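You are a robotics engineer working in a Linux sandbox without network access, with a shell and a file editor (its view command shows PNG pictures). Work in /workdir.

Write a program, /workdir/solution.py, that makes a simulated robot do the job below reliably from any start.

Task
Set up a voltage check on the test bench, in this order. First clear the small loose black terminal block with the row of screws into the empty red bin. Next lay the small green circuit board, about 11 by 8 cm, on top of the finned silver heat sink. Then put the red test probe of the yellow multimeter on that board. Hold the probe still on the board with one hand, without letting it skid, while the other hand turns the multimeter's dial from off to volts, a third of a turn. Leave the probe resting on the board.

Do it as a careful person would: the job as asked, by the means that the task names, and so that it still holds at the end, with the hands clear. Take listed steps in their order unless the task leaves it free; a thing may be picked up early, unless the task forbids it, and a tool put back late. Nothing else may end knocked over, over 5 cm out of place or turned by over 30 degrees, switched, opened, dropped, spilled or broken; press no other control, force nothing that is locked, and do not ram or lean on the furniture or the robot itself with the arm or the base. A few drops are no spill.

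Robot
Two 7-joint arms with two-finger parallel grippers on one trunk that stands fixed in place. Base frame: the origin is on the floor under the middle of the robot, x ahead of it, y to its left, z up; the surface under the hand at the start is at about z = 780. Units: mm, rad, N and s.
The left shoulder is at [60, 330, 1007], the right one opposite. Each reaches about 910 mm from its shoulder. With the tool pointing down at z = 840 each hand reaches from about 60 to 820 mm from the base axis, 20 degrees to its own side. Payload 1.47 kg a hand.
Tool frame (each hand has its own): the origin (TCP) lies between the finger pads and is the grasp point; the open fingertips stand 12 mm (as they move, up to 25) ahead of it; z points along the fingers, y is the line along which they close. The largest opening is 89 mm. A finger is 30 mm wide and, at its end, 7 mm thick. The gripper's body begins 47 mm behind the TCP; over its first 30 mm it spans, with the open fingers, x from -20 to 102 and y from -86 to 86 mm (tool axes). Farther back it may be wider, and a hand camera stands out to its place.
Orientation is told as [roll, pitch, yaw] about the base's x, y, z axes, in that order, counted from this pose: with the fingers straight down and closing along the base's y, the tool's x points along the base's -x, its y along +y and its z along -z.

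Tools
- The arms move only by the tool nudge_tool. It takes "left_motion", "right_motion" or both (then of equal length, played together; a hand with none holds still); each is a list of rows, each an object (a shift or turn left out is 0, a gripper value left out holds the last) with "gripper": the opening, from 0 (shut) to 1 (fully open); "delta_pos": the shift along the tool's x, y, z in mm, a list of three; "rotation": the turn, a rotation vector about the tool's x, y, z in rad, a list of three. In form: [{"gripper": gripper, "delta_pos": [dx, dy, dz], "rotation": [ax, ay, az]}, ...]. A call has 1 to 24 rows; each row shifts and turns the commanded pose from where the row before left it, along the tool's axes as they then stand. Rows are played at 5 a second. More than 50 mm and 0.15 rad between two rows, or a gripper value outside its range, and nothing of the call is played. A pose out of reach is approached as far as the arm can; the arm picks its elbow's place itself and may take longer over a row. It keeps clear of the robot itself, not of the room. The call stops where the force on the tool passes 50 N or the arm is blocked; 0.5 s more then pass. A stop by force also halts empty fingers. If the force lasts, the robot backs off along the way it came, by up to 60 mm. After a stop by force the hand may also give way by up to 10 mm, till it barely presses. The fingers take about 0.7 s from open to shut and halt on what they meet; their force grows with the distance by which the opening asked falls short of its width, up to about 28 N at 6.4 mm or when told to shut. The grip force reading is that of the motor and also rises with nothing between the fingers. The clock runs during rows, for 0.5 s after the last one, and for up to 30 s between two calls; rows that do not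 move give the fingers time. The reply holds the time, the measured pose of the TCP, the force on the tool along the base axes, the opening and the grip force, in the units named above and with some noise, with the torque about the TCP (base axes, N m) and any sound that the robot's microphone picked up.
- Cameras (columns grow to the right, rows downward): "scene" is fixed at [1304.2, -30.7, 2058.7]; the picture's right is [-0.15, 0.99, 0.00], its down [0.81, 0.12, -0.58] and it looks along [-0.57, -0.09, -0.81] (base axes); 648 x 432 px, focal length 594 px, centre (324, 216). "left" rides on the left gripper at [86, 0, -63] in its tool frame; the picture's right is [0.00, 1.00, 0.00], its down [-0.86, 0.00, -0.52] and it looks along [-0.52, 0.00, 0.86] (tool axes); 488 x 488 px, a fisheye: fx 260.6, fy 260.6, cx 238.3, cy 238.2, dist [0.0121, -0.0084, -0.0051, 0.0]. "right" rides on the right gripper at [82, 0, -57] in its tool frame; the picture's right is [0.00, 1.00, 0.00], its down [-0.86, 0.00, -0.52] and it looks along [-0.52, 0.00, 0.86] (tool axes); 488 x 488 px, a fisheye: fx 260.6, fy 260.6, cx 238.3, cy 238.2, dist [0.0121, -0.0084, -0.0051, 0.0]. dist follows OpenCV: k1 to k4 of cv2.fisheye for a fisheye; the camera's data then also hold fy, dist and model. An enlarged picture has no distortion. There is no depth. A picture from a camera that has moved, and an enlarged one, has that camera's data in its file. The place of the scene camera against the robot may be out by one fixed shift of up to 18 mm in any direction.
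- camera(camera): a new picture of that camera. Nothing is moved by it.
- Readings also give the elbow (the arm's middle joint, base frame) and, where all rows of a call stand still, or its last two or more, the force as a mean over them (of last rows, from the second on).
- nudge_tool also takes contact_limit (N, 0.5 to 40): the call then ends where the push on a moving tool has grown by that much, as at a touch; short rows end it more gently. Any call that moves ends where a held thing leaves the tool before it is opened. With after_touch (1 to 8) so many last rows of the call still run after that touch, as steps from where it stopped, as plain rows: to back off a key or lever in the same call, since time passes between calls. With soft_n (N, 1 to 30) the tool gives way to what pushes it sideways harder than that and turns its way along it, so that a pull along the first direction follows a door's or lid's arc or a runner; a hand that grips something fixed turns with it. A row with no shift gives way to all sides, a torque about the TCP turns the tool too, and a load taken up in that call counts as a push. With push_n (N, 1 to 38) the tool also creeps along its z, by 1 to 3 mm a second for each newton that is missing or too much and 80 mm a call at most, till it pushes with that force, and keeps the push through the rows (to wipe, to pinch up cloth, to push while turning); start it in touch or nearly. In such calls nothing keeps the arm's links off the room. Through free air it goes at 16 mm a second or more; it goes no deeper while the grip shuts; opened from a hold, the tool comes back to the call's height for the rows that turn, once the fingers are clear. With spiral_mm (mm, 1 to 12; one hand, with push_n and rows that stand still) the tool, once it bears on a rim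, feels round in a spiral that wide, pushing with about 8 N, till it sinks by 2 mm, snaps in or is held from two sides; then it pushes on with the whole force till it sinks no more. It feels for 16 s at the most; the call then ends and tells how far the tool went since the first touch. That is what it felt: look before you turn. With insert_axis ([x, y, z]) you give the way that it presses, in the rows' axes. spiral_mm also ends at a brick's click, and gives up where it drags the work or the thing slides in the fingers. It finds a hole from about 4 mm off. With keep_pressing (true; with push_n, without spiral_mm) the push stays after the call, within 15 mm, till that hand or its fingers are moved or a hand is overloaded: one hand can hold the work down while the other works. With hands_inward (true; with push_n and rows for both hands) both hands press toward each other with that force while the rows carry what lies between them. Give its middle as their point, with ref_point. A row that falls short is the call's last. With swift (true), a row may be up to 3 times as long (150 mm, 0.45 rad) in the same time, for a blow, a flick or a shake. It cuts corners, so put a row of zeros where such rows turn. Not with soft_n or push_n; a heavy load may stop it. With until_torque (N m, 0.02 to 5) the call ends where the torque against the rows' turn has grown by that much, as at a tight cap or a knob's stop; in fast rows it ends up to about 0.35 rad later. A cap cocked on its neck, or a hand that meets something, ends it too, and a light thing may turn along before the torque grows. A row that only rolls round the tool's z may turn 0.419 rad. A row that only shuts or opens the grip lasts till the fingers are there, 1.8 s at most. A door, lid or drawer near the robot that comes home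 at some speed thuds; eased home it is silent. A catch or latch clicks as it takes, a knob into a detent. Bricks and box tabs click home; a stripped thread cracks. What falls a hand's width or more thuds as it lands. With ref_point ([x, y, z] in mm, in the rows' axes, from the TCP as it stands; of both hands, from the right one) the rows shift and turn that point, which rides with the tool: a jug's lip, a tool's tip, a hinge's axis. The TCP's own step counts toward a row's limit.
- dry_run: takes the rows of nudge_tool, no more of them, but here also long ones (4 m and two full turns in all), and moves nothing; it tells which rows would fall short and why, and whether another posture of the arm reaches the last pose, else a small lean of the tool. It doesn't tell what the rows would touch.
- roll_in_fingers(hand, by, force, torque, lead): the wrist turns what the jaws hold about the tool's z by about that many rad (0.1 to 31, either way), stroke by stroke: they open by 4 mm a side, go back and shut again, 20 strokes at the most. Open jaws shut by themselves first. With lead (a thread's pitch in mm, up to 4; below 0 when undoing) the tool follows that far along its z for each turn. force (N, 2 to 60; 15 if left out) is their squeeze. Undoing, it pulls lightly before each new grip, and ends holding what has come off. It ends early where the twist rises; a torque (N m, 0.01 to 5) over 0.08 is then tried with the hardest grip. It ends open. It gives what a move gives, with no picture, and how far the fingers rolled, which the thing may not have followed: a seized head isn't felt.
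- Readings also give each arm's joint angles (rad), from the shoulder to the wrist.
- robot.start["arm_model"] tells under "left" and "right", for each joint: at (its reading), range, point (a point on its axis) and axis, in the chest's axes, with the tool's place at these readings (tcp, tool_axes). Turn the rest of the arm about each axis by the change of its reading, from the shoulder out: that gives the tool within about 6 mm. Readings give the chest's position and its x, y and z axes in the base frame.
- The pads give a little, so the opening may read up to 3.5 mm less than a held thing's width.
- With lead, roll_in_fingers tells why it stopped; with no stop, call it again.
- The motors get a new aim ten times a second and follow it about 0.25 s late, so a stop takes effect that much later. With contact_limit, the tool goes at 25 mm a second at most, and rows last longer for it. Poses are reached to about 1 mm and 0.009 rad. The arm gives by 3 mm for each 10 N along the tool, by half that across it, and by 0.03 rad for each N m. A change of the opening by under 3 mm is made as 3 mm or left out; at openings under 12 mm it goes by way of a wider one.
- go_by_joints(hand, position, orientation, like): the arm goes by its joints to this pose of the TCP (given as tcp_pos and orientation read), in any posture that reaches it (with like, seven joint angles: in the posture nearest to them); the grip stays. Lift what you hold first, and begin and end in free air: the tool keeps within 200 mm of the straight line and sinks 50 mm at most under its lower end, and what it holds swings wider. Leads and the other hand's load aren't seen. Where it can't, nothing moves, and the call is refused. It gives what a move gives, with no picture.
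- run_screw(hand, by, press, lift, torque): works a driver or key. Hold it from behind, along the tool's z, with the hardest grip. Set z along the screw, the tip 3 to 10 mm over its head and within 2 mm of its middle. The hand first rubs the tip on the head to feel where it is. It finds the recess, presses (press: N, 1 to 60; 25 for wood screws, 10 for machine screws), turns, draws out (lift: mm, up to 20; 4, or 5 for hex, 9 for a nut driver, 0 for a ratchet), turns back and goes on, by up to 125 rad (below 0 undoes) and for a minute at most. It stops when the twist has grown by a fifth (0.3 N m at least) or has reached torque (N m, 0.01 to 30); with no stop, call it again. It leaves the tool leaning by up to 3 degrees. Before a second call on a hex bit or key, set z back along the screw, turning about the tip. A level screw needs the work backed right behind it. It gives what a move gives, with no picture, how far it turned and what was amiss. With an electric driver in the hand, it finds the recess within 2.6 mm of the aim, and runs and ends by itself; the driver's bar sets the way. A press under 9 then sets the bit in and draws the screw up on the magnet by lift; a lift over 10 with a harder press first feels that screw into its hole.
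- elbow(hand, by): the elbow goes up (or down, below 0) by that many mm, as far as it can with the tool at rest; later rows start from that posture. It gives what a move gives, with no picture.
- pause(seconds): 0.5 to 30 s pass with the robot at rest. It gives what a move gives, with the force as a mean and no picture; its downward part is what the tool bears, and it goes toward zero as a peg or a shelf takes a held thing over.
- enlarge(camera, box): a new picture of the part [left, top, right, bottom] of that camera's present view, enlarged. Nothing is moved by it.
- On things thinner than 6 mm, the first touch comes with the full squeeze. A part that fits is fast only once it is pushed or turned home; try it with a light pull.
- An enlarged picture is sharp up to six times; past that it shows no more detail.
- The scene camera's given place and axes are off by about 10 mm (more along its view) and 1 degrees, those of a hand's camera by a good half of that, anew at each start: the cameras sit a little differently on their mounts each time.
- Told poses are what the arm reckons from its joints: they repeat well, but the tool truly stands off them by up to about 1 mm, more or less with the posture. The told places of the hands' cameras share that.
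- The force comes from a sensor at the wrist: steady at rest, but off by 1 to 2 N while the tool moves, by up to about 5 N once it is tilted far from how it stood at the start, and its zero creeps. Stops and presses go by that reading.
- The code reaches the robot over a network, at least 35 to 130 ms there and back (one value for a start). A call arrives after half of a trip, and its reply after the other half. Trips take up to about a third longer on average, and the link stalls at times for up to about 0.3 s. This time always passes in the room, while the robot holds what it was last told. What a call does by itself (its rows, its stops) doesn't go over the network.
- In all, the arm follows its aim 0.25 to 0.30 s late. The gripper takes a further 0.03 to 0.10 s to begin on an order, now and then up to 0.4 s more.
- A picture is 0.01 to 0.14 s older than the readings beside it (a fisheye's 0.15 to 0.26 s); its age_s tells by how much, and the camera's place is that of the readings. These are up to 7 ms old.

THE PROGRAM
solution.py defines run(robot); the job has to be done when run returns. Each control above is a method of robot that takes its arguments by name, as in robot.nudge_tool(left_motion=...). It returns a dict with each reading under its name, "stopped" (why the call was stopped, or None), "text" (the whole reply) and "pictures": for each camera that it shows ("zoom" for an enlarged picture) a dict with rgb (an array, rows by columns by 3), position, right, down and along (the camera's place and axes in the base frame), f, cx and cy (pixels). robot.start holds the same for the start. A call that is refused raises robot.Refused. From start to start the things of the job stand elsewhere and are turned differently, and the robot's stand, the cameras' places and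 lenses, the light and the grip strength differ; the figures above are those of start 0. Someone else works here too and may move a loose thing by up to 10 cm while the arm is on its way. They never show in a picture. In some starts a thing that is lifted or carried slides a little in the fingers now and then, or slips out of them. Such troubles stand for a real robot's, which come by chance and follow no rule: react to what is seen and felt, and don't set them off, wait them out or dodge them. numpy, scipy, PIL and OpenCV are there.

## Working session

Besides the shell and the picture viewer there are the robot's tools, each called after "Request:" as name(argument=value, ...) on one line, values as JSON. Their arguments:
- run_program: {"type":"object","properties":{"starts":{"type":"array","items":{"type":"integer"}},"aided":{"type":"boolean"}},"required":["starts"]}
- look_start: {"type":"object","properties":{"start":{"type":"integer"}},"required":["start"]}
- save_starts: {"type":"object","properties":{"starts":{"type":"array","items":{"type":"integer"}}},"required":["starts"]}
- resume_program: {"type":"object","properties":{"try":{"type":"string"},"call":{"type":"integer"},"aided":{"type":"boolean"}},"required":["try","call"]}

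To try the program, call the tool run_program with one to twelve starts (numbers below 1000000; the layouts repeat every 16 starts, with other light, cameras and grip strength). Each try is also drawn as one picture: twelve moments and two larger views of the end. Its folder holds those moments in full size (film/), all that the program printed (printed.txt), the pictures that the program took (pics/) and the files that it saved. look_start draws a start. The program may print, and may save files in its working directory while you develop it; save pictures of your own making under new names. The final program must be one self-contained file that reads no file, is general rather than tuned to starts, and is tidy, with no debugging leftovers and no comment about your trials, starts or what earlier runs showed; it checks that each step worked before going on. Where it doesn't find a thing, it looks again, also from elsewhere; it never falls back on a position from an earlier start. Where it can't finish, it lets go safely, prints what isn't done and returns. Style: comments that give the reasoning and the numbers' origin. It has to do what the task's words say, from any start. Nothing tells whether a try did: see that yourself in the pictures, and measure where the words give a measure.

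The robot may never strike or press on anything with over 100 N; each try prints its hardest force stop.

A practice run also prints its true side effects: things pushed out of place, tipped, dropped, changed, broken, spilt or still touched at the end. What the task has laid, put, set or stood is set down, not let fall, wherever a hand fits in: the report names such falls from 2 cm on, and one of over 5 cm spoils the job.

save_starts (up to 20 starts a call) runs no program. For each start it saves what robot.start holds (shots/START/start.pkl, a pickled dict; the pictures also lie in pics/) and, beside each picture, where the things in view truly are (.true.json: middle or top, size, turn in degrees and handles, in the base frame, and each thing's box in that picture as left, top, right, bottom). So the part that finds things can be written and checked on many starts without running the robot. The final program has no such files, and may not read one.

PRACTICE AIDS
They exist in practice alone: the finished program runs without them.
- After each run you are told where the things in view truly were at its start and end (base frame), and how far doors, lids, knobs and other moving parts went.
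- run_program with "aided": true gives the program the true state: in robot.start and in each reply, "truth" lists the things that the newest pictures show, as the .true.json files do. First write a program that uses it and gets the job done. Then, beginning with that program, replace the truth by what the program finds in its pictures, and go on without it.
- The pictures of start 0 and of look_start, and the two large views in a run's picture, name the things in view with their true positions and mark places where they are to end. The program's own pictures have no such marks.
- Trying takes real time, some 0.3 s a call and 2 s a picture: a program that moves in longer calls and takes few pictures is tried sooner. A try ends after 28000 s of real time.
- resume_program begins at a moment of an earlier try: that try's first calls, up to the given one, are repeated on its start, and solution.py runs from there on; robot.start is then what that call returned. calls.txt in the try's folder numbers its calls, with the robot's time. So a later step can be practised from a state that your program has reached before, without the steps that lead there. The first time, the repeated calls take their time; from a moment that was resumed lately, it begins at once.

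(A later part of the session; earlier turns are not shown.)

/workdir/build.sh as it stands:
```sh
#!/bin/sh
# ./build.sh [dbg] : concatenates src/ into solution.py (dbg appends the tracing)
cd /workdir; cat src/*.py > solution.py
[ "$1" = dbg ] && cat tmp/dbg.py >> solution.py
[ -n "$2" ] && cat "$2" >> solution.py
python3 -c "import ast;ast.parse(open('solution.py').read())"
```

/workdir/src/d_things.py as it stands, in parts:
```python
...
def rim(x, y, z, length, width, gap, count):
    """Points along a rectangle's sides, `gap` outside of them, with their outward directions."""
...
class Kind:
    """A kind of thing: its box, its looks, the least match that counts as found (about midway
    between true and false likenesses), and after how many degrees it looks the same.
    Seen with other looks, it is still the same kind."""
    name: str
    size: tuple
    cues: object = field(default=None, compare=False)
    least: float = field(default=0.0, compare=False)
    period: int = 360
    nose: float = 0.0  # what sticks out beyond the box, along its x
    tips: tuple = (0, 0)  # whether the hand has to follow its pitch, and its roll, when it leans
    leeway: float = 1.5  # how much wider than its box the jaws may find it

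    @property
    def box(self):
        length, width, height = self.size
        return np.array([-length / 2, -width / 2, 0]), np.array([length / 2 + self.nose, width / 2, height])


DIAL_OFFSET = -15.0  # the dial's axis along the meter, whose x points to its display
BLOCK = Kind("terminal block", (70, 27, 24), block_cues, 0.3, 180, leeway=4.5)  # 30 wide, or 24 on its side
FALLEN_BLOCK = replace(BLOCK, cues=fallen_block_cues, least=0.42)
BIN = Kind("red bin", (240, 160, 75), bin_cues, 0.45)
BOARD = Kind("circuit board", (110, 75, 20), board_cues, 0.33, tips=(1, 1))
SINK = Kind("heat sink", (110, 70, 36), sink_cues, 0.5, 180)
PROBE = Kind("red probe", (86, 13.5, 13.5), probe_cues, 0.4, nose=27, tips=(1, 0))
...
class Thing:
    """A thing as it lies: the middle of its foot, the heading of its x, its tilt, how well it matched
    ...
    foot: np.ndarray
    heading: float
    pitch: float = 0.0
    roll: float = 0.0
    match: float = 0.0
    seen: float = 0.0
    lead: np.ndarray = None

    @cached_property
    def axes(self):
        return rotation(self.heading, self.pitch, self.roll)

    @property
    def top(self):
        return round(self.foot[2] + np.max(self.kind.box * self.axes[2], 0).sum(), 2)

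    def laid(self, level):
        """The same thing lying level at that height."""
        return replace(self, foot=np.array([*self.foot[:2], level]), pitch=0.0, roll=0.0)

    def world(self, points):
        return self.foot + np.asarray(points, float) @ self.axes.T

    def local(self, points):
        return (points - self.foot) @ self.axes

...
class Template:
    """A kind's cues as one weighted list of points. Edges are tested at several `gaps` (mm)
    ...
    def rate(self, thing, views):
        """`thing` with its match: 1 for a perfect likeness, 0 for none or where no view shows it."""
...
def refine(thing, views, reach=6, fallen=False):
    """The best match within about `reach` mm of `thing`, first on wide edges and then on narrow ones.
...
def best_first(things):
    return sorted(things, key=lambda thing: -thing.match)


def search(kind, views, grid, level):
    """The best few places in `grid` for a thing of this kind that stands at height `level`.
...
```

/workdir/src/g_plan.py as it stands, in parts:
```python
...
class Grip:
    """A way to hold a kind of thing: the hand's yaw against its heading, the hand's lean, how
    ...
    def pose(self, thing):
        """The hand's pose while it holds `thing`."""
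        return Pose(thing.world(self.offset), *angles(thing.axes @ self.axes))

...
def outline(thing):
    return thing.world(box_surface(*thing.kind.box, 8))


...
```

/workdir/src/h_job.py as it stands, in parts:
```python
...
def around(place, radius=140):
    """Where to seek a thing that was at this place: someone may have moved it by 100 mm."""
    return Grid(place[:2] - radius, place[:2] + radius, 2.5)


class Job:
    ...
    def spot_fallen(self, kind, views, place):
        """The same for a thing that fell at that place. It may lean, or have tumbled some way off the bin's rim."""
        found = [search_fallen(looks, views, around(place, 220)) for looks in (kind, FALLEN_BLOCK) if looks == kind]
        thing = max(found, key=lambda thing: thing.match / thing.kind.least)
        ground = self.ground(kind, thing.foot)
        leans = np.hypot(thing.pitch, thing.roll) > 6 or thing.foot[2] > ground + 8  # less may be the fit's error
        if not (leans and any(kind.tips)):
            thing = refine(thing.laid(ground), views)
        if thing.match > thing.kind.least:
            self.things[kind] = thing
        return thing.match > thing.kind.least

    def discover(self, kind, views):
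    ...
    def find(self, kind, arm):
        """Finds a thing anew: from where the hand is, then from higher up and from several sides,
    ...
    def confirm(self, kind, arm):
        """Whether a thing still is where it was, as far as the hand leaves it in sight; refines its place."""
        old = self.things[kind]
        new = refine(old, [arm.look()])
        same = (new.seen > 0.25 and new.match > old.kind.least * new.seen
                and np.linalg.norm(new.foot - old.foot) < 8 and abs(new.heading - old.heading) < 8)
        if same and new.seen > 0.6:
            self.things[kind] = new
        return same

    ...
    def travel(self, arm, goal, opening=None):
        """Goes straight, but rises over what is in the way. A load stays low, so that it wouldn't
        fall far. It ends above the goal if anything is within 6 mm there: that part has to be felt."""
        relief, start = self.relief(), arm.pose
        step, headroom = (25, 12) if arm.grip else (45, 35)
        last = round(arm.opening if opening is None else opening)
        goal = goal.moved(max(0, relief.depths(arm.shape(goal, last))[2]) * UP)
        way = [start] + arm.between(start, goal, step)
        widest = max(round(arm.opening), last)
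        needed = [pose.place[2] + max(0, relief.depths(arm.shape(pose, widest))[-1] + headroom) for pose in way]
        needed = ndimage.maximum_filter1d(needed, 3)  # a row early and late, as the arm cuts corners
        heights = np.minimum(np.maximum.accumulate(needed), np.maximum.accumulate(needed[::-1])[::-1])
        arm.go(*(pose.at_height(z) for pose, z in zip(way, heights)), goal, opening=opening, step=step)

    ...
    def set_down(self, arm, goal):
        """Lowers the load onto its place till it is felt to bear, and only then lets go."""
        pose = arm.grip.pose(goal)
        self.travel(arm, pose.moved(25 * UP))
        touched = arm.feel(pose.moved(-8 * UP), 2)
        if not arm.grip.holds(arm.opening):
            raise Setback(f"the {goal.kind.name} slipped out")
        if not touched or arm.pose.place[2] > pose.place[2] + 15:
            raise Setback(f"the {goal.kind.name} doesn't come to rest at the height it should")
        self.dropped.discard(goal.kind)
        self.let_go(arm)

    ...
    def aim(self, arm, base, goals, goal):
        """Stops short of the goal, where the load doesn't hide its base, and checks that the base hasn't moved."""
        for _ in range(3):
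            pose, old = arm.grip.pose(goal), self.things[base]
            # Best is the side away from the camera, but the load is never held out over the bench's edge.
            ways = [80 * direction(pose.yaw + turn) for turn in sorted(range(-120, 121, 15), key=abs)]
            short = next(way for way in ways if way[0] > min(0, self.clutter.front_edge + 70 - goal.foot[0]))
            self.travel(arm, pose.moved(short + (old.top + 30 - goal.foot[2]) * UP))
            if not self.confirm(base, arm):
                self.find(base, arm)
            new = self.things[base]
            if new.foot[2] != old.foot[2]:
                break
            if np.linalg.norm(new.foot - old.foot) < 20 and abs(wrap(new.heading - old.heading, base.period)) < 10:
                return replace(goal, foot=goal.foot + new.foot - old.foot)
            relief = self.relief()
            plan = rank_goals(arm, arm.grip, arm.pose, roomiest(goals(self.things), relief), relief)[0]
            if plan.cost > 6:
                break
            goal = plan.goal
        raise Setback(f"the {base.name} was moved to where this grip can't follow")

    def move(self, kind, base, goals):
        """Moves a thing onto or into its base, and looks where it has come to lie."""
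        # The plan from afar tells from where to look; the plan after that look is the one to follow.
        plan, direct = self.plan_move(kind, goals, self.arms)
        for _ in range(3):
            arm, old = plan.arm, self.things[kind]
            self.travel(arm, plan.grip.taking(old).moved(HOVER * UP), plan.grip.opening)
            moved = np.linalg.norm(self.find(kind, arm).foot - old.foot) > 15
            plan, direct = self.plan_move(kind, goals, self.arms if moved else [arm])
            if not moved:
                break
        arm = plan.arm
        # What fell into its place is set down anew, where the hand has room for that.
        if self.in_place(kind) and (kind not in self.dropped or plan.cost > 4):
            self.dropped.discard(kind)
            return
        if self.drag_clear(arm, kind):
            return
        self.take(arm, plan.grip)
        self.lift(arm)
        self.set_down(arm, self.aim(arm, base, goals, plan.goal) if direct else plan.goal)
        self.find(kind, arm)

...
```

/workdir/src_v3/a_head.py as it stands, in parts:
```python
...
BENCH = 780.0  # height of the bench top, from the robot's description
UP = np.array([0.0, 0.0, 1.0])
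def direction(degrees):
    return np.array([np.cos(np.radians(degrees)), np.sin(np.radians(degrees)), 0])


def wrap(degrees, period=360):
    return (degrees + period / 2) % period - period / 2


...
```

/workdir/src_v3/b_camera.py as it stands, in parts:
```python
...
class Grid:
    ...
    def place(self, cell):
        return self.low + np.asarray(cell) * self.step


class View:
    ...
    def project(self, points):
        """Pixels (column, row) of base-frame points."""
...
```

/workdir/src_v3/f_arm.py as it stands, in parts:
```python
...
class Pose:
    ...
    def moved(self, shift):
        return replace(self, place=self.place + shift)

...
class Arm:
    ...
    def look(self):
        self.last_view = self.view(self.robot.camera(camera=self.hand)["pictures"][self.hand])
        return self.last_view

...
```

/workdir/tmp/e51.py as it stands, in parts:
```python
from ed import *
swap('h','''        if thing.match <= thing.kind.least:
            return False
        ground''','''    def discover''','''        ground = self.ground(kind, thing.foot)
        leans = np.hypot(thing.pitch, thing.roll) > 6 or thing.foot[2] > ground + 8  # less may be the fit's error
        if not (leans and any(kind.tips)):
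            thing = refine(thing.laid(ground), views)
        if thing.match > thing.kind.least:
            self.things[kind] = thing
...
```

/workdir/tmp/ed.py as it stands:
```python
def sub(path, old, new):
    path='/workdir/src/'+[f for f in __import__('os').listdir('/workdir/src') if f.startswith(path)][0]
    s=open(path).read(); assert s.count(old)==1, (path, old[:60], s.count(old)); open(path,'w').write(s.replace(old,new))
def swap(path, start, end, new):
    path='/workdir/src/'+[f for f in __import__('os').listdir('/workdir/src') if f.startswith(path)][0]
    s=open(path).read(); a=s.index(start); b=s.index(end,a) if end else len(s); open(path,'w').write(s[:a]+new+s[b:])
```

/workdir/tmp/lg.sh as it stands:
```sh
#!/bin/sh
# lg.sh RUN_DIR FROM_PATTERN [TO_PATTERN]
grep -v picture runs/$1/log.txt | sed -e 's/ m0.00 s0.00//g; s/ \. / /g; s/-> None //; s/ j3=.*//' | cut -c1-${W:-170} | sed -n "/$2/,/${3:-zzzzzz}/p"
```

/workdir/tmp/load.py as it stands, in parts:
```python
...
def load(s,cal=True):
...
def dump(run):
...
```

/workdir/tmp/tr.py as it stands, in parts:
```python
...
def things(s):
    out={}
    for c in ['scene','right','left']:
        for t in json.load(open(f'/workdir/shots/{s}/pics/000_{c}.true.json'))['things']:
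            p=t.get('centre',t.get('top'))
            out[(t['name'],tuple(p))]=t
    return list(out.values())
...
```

View /workdir/tmp/m.png

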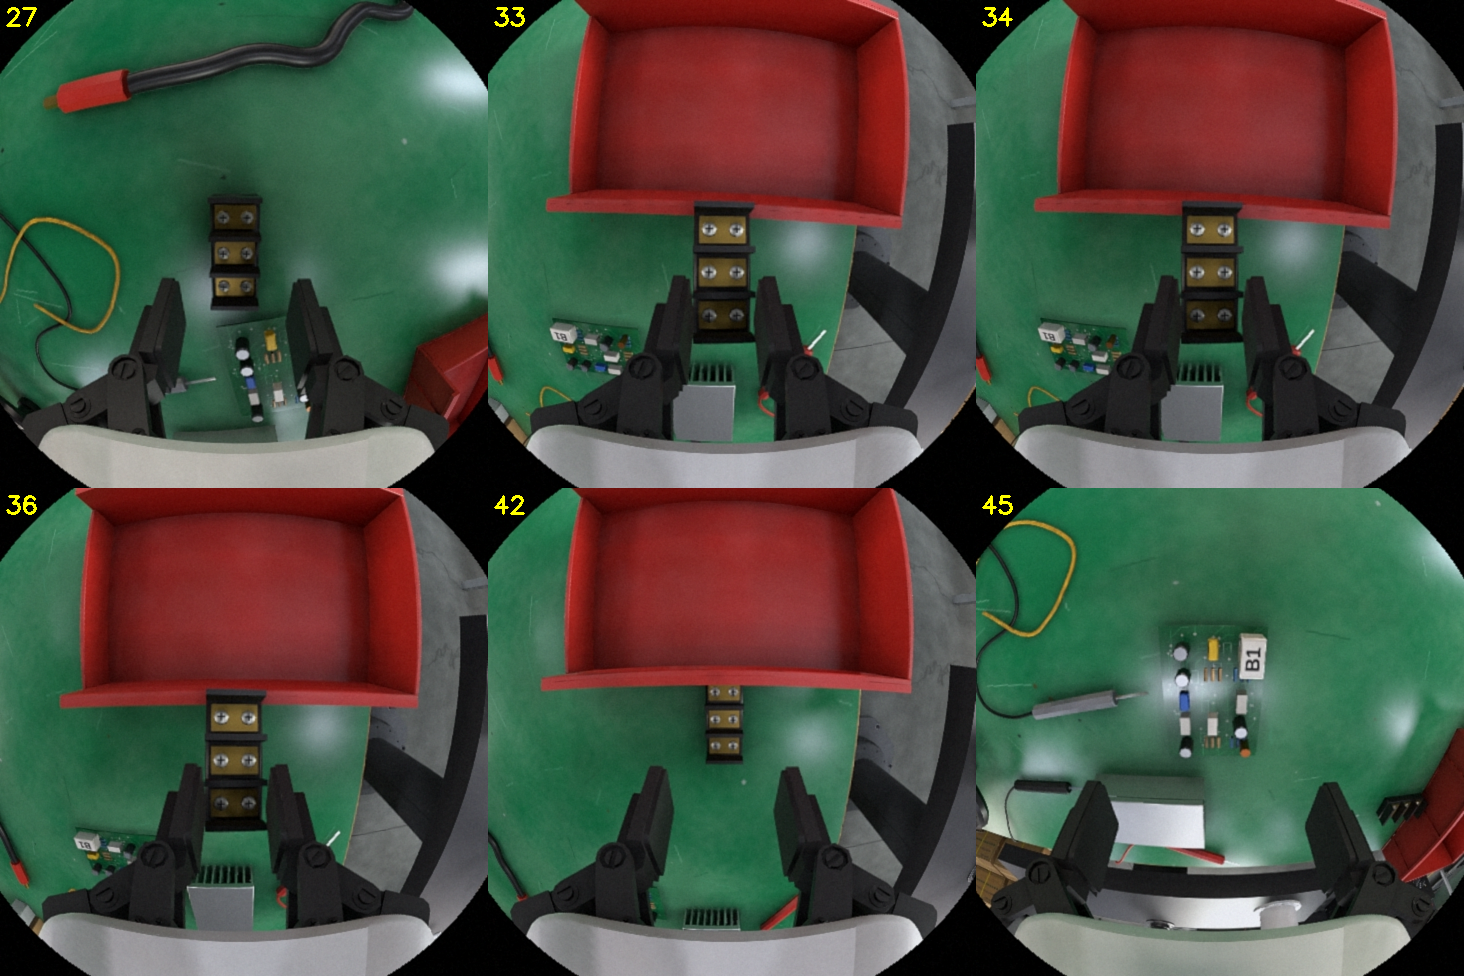

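```bash
cd /workdir/tmp; cat > inhand.py <<'E'
from load import *
import re
TN={"terminal block":"terminal block","circuit board":"control board","red probe":"test probe"}
for run in sorted(glob.glob('/workdir/runs/'+sys.argv[1])):
    run=os.path.basename(run); dump(run); out=[]
    for w in dump.views:
        if w.load:
            t=w.T[TN[w.load.kind.name]]; c=np.array(t['centre']); mid=w.load.world((13*(w.load.kind is PROBE),0,w.load.kind.size[2]/2))
            d=(c-mid)@w.load.axes
            out.append(f"{w.load.kind.name.split()[-1]}#{w.n}({d[0]:.0f},{d[1]:.0f},{d[2]:.0f})")
    print(run[4:],' '.join(out))
E
python3 inhand.py '022*'; cd ..; echo; grep -h "feel \[.* 2\] -> True" runs/01[456]*/log.txt runs/022*/log.txt | sed -e 's/.*feel \[([-0-9]*,[-0-9]*,\([0-9.]*\),.*at ([-0-9]*,[-0-9]*,\([0-9.]*\),.* o\([0-9.]*\) .*/\1 \2 \3/' | awk '{printf "%d:%.0f ", $3, $2-$1-8}' | tr ' ' '\n' | sort -t: -k1,1n -k2,2n | uniq -c | awk '{printf "%s×%s ", $2, $1}'
```

```text
start127 block#33(-1,-1,-0) board#51(-0,-0,-1) probe#69(-6,-0,1)
start128 block#33(-2,0,0) board#51(1,0,1) probe#70(0,-0,-1)
start129 block#33(1,-0,-1) board#51(-2,-1,0) probe#70(2,1,-1)
start130 block#33(4,-1,-21) block#34(4,-1,-21) block#36(3,-1,-21) board#117(1,0,-0) probe#135(-1,-0,-0)
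start131 block#33(-1,0,-1) board#51(-1,0,-1) probe#72(2,-0,0)
start132 block#33(0,-1,1) board#86(-1,-0,-0) probe#105(2,0,0)
start133 block#34(-0,-0,0) board#52(-3,-0,1) probe#70(0,0,0)
start134 block#33(0,-2,-1) board#51(1,0,-0) probe#69(1,1,-0)
start135 block#43(-1,0,-0) board#61(-3,-1,-0) probe#81(1,0,-1)
start136 block#33(-0,-0,-0) board#51(-3,1,-1) probe#89(0,1,0)
start137 block#33(1,0,2) board#160(1,0,-5) probe#178(-2,1,-0)
start138 block#33(-0,0,-1) board#51(-2,0,-1) probe#70(-2,-0,-4) probe#89(0,-0,-0)

0:0×1 12:-1×2 12:-0×5 12:0×6 12:1×3 12:2×1 12:4×2 12:5×1 12:13×1 13:-1×2 13:-0×3 13:0×2 13:1×3 13:2×1 13:5×1 13:13×2 29:-1×1 29:1×1 29:4×1 29:13×1 30:-3×1 30:-0×3 30:0×6 30:1×4 30:2×2 30:4×1 69:-1×1 69:0×1 69:1×3 69:8×1 69:15×1 70:-0×1 70:1×2 70:2×1 70:4×1 74:-0×4 74:0×8 74:1×2 74:4×1 74:5×1 74:6×1 74:12×1 75:-1×2 75:-0×4 75:0×2 75:1×5 75:4×1 75:6×1 
```

```bash
cd /workdir; W=150 tmp/lg.sh 022_start137 'get_bear' | grep -B6 -A3 "STOP" | grep -v "drag_clear\|confirm\|aim" ; W=150 tmp/lg.sh 022_start132 'get_bear' | grep -B6 -A3 "STOP" | grep -v "drag_clear\|confirm\|aim"
```

```text
  87.2 #43 plan_move [board [right]] -> [P(1.0 right G(t180 l0 s0 k0 o89) board(440,-66,816,-78)) True] 
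  94.8 #47 feel [(671,-162,801.1,180,-0) 4] -> False right at (670,-162,801.5,180,-0) o88.9 F[ 0.2  0.3 -0.4]
  96.5 #48 set_fingers [0] right at (671,-162,802.3,180,0) o74.9 F[0.  0.  2.2]
  97.7 #49 lift [right] 
  99.7 #50 STOP stopped in row 7 (right hand): the held thing left the tool; the commanded pose is now the measured one
 101.5 #51 set_fingers [88.8] right at (585,-95,848.1,149,0) o88.9 F[ 0.3  0.1 -0.1]
 103.9 #54 plan_move [board [left right]] -> [P(0.8 right G(t180 l0 s0 k0 o89) board(440,-66,816,-78)) True] 
--
 146.2 #78 plan_move [board [right]] -> [P(1.0 right G(t180 l0 s0 k0 o89) board(440,-66,816,-78)) True] 
 160.4 #82 feel [(612,-118,801.1,157,-0) 4] -> False right at (612,-118,800.0,157,0) o88.9 F[ 0.1  0.1 -0.3]
 161.8 #83 set_fingers [0] right at (612,-118,800.5,157,-0) o75.6 F[0.3 0.1 0.5]
 163.0 #84 lift [right] 
 165.5 #85 STOP stopped in row 7 (right hand): the held thing left the tool; the commanded pose is now the measured one
 167.3 #86 set_fingers [88.8] right at (542,-63,859.0,133,-0) o88.9 F[0.3 0.  0. ]
 169.7 #89 plan_move [board [left right]] -> [P(1.0 right G(t180 l0 s0 k0 o87) board(440,-66,816,-78)) True] 
--
 218.0 #114 plan_move [board [right]] -> [P(0.7 right G(t0 l0 s0 k0 o89) board(440,-66,816,-78)) True] 
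 236.4 #119 feel [(575,-94,801.1,-38,-0) 4] -> False right at (575,-94,799.8,-38,-0) o88.9 F[0.2 0.6 0.1]
 237.8 #120 set_fingers [0] right at (575,-94,800.2,-38,0) o75.2 F[0.3 0.2 0.1]
 239.0 #121 lift [right] 
 240.6 #122 STOP stopped in row 5 (right hand): the held thing left the tool; the commanded pose is now the measured one
 242.4 #123 set_fingers [88.8] right at (553,-104,859.1,-45,0) o88.9 F[ 0.   0.5 -0.1]
 244.9 #126 plan_move [board [left right]] -> [P(0.7 right G(t180 l0 s0 k0 o89) board(440,-66,816,-78)) True] 
  84.8 #43 plan_move [board [right]] -> [P(0.8 right G(t180 l0 s0 k0 o89) board(440,-220,816,-48)) True] 
  92.8 #47 feel [(620,-260,801.1,180,-0) 4] -> False right at (619,-259,800.9,180,0) o88.8 F[-0.7  0.4  0.2]
  94.2 #48 set_fingers [0] right at (619,-259,801.6,180,0) o75.2 F[-0.3  0.4  0.1]
  95.5 #49 lift [right] 
  97.3 #50 STOP stopped in row 6 (right hand): the held thing left the tool; the commanded pose is now the measured one
  99.2 #51 set_fingers [88.8] right at (577,-232,859.9,169,0) o88.8 F[-0.5  0.4  0.3]
 101.7 #54 plan_move [board [left right]] -> [P(0.9 right G(t180 l0 s0 k0 o89) board(440,-220,816,-48)) True] 
```

```bash
cd /workdir/tmp; cat > t52.py <<'E'
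from load import *
dump('022_start130')
K=replace(BLOCK,tips=(1,0))
ims=[]
for w in dump.views:
    if w.n in (33,):
        load=w.load; w.load=None
        T=Template(K,[2,4])
        best=best_first(T.rate(Thing(K,load.foot+(0,0,dz)+dx*direction(load.heading),load.heading,p),[w]) for dz in range(-36,5,2) for dx in range(-16,17,2) for p in range(-60,61,5))[:3]
        for b in best:
            b=refine(b,[w],3,fallen=True); print(load.local(b.world((0,0,12))).round(1), b.pitch, b.match, b.seen, 'lowest', outline(b)[:,2].min()-load.foot[2])
        im=cv2.resize(w.rgb[...,::-1],None,fx=3,fy=3)
        for t,c in ((load,(0,255,255)),(b,(255,255,0))):
            for p in w.project(t.world(rim(0,0,24,70,30,0,20)[0])): cv2.circle(im,tuple(((p+.5)*3).astype(int)),2,c,-1)
        ims.append(im[450:1200,400:1050])
cv2.imwrite('m.png',np.hstack(ims))
E
python3 t52.py
```

```text
[  2.7  -1.5 -10.5] -20.44380971781332 0.6369062318311384 0.8425925925925927 lowest -34.0176946514772
[  2.4  -1.5 -10.2] -18.047595612394886 0.6436444872740174 0.851851851851852 lowest -32.49640277348669
[  2.4  -1.7 -10.1] -22.585567731759735 0.6403504702159101 0.8425925925925927 lowest -34.62455991166007
```

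View /workdir/tmp/m.png

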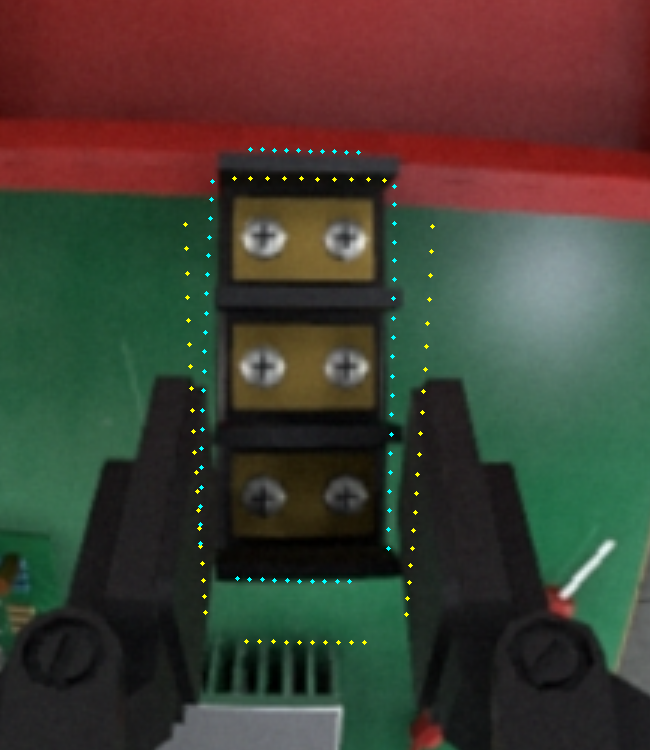

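```bash
cd /workdir; cat > tmp/e53.py <<'E'
from ed import *
sub('g','''    @cached_property
    def contact(self):''','''    @property
    def sag(self):
        """How much lower the thing may come to hang and still be held: it can slide to the pads'
        ends, and tip there into line with them and some 10 degrees on."""
        reach = np.abs(np.dot(self.kind.box, direction(self.turn)) - self.shift).max()
        return self.kind.size[2] - self.sole + reach * np.sin(np.radians(abs(self.lean) + 10))

    @cached_property
    def contact(self):''')
sub('h','''        """Goes straight, but rises over what is in the way. A load stays low, so that it wouldn't
        fall far. It ends above the goal if anything is within 6 mm there: that part has to be felt."""''',
'''        """Goes straight, but rises over what is in the way. A load goes just high enough to clear that
        if it sags, so that it wouldn't fall far. The hand ends above the goal if anything is within
        6 mm there: that part has to be felt."""''')
sub('h','step, headroom = (25, 12) if arm.grip else (45, 35)','step, headroom = (25, arm.grip.sag) if arm.grip else (45, 35)')
sub('h','''        pose = arm.grip.pose(goal)
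        self.travel(arm, pose.moved(25 * UP))
''','''        pose, sag = arm.grip.pose(goal), arm.grip.sag
        self.travel(arm, pose.moved((sag + 5) * UP))
''')
sub('h','arm.pose.place[2] > pose.place[2] + 15:','arm.pose.place[2] > pose.place[2] + min(sag, 25):')
sub('h','(old.top + 30 - goal.foot[2])','(old.top + arm.grip.sag + 10 - goal.foot[2])')
sub('h','''        new = refine(old, [arm.look()])
        same = (new.seen > 0.25 and new.match > old.kind.least * new.seen
''','''        views = [arm.look()]
        new = refine(old, views)
        # A thing that was slid along its own edges still matches in part at its old place.
        rival = search(old.kind, views, around(old.foot), old.foot[2])[0]
        if rival.match > max(old.kind.least, new.match + 0.05):
            new = replace(rival, heading=old.heading + wrap(rival.heading - old.heading, kind.period), lead=old.lead)
        same = (new.seen > 0.25 and new.match > old.kind.least * new.seen
''')
sub('h','''        self.find(kind, arm)

    def in_place''','''        if base is not SINK:  # which the board now hides
            self.find(base, arm)
        self.find(kind, arm)

    def in_place''')
sub('h','np.hypot(thing.pitch, thing.roll) > 6','np.hypot(thing.pitch, thing.roll) > 8')
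E
cd tmp && python3 e53.py && cat > t54.py <<'E'
from load import *
TN = {"terminal block": "terminal block", "circuit board": "control board", "red probe": "test probe", "heat sink": "heat sink", "multimeter": "multimeter", "red bin": "red reject bin"}
for run in sorted(glob.glob('/workdir/runs/'+sys.argv[1])):
    run=os.path.basename(run); L=dump(run); prev=None; out=[]
    for d in L:
        if d['call']=='confirm' and prev:
            k=d['kind']; old=prev['things'][k]; v=[d['v']]
            t0=time.process_time(); new=refine(old,v); rival=search(old.kind,v,around(old.foot),old.foot[2])[0]
            gap=np.linalg.norm(rival.foot-new.foot)
            if gap>3: out.append(f"{k.name.split()[-1]}#{d['n']} {new.match:.2f}/{new.seen:.2f} rival {rival.match:.2f} d{gap:.0f}{' WINS' if rival.match>max(k.least,new.match+.05) else ''};")
        if d.get('things'): prev=d
    print(run[4:],*out, f'{time.process_time()-t0:.1f}')
E
python3 t54.py '022*'
```

```text
start127 0.4
start128 bin#33 0.71/0.90 rival 0.62 d8; sink#51 0.40/0.50 rival 0.33 d26; 0.4
start129 0.4
start130 bin#33 0.40/0.90 rival 0.63 d29 WINS; bin#36 0.47/0.86 rival 0.62 d23 WINS; board#83 0.01/1.00 rival 0.77 d57 WINS; sink#117 0.35/0.43 rival 0.41 d24; 0.4
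start131 0.4
start132 0.4
start133 sink#52 0.43/0.43 rival 0.43 d27; 0.4
start134 sink#51 0.49/0.64 rival 0.40 d28; probe#63 0.64/1.00 rival 0.66 d5; 0.3
start135 block#27 0.05/1.00 rival 0.43 d61 WINS; 0.3
start136 probe#65 0.08/1.00 rival 0.16 d95; 0.4
start137 0.4
start138 0.3
```

```bash
cd /workdir; grep -H "confirm .* -> False" runs/01[2-6]*/log.txt runs/022*/log.txt | sed -e 's/runs.//; s/.log.txt//' | cut -c1-120; ls runs | wc -l; grep -h "confirm \[sink" runs/01[56]*/log.txt runs/022*/log.txt | sed -e 's/.* m\([0-9.]*\) s\([0-9.]*\).*/\1\/\2/' | tr '\n' ' '
```

```text
014_start72:  73.2 #33 confirm [bin right] -> False bin(532,-510,780,-172 m0.62 s0.90)
015_start37:  57.9 #27 confirm [block right] -> False block(724,-167,780,49 m0.00 s1.00)
015_start80: 104.9 #52 confirm [bin right] -> False bin(504,-584,780,7 m0.64 s0.74)
016_start109:  89.0 #45 confirm [board right] -> False board(650,-250,780,-172 m0.06 s1.00)
016_start99:  61.8 #27 confirm [block right] -> False block(779,-364,780,169 m0.00 s1.00)
022_start130:  75.3 #33 confirm [bin right] -> False bin(525,-378,780,-2 m0.40 s0.90)
022_start130: 162.8 #83 confirm [board right] -> False board(670,-169,780,3 m0.01 s1.00)
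022_start135:  65.2 #27 confirm [block right] -> False block(573,-355,780,1 m0.05 s1.00)
022_start136: 134.3 #65 confirm [probe left] -> False probe(639,163,780,96 m0.08 s1.00)
78
0.34/0.43 0.40/0.43 0.62/0.64 0.64/0.71 0.58/0.64 0.33/0.43 0.43/0.43 0.36/0.43 0.41/0.43 0.54/0.64 0.56/0.64 0.34/0.43 0.43/0.43 0.32/0.43 0.41/0.43 0.37/0.43 0.45/0.46 0.44/0.54 0.40/0.50 0.54/0.64 0.35/0.43 0.68/0.68 0.57/0.61 0.43/0.43 0.49/0.64 0.64/0.64 0.53/0.64 0.54/0.64 0.49/0.64 
```

```bash
cd /workdir; cat > tmp/e55.py <<'E'
from ed import *
sub('h','''        if rival.match > max(old.kind.least, new.match + 0.05):
''','''        if rival.match > old.kind.least and rival.likeness > new.likeness + 0.05:
''')
sub('h','''        same = (new.seen > 0.25 and new.match > old.kind.least * new.seen
''','''        same = (new.seen > 0.25 and new.likeness > old.kind.least
''')
sub('d','''    def laid(self, level):''','''    @property
    def likeness(self):
        """The match of the part that was seen."""
        return self.match / max(self.seen, 0.01)

    def laid(self, level):''')
sub('h','ways = [80 * direction','ways = [110 * direction')
sub('h','''        if thing.match > thing.kind.least:
            self.things[kind] = thing
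        return thing.match > thing.kind.least
''','''        if thing.match <= thing.kind.least:
            return False
        self.things[kind] = thing
        if thing.foot[2] == BENCH and not self.in_place(kind):
            self.dropped.discard(kind)  # it lies flat on the bench, as it did at the start
        return True
''')
E
cd tmp && python3 e55.py && sed -i "s/rival.match>max(k.least,new.match+.05)/rival.match>k.least and rival.likeness>new.likeness+.05/; s/rival {rival.match:.2f} d/rival {rival.match:.2f}\/{rival.seen:.2f} d/" t54.py && python3 t54.py '022*' | grep '#'; python3 t54.py '019*' | grep '#' | cut -c1-400; cd ..; ./build.sh dbg; sed -n '29,33p' runs/022_start130/calls.txt; python3 - <<'E'
import sys; sys.path.insert(0,'/workdir/tmp')
from load import *
for g in (Grip(BLOCK,0),Grip(BLOCK,0,17,12),Grip(BLOCK,90),Grip(BLOCK,0,36,24),Grip(BOARD,0),Grip(BOARD,0,17,-48),Grip(PROBE,0),Grip(PROBE,180,0,-48),Grip(PROBE,0,0,-48),Grip(PROBE,0,17,-34)): print(g.kind.name,g.turn,g.lean,g.shift,round(g.sag))
E
```

```text
start128 bin#33 0.71/0.90 rival 0.62/0.90 d8; sink#51 0.40/0.50 rival 0.33/0.64 d26; 0.4
start130 bin#33 0.40/0.90 rival 0.63/0.64 d29 WINS; bin#36 0.47/0.86 rival 0.62/0.62 d23 WINS; board#83 0.01/1.00 rival 0.77/0.98 d57 WINS; sink#117 0.35/0.43 rival 0.41/0.50 d24; 0.3
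start133 sink#52 0.43/0.43 rival 0.43/0.43 d27; 0.4
start134 sink#51 0.49/0.64 rival 0.40/1.00 d28; probe#63 0.64/1.00 rival 0.66/1.00 d5; 0.3
start135 block#27 0.05/1.00 rival 0.43/1.00 d61 WINS; 0.3
start136 probe#65 0.08/1.00 rival 0.16/0.66 d95; 0.4
start115 board#280 0.10/0.82 rival 0.86/0.99 d23 WINS; 0.5
start121 bin#68 0.62/0.81 rival 0.62/0.90 d7; board#118 0.74/1.00 rival 0.45/1.00 d5; sink#160 0.58/0.71 rival 0.48/0.79 d5; probe#272 0.78/1.00 rival 0.71/1.00 d25; 0.4
start124 board#142 0.76/1.00 rival 0.45/1.00 d11; board#178 0.14/1.00 rival 0.82/0.98 d44 WINS; probe#289 0.58/1.00 rival 0.62/1.00 d7; 0.4
start126 block#63 0.00/1.00 rival 0.23/1.00 d114; 0.5
29 68.2 s nudge_tool
30 69.8 s nudge_tool
31 71.1 s nudge_tool
32 75.3 s nudge_tool
33 75.5 s camera
terminal block 0 0.0 0.0 26
terminal block 0 17 12 41
terminal block 90 0.0 0.0 22
terminal block 0 36 24 62
circuit board 0 0.0 0.0 26
circuit board 0 17 -48 63
red probe 0 0.0 0.0 22
red probe 180 0 -48 26
red probe 0 0 -48 31
red probe 0 17 -34 57
```

```bash
cd /workdir; cat > tmp/sum.sh <<'E'
#!/bin/sh
# sum.sh RUNPREFIX : setbacks and odd events per start
for d in /workdir/runs/$1*; do echo "$(basename $d): $(grep -c 'STOP' $d/log.txt) stops; $(grep -h 'confirm \[sink' $d/log.txt | sed -e 's/.* m\([0-9.]*\) s\([0-9.]*\).*/\1\/\2/' | tr '\n' ' ') touch $(grep -h 'feel \[.* 2\] -> True' $d/log.txt | sed -e 's/.*feel \[([-0-9]*,[-0-9]*,\([0-9.]*\),.*at ([-0-9]*,[-0-9]*,\([0-9.]*\),.*/\1 \2/' | awk '{printf "%.0f ", $2-$1-8}')"; done
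E
chmod +x tmp/sum.sh
```

```text
(no output)
```

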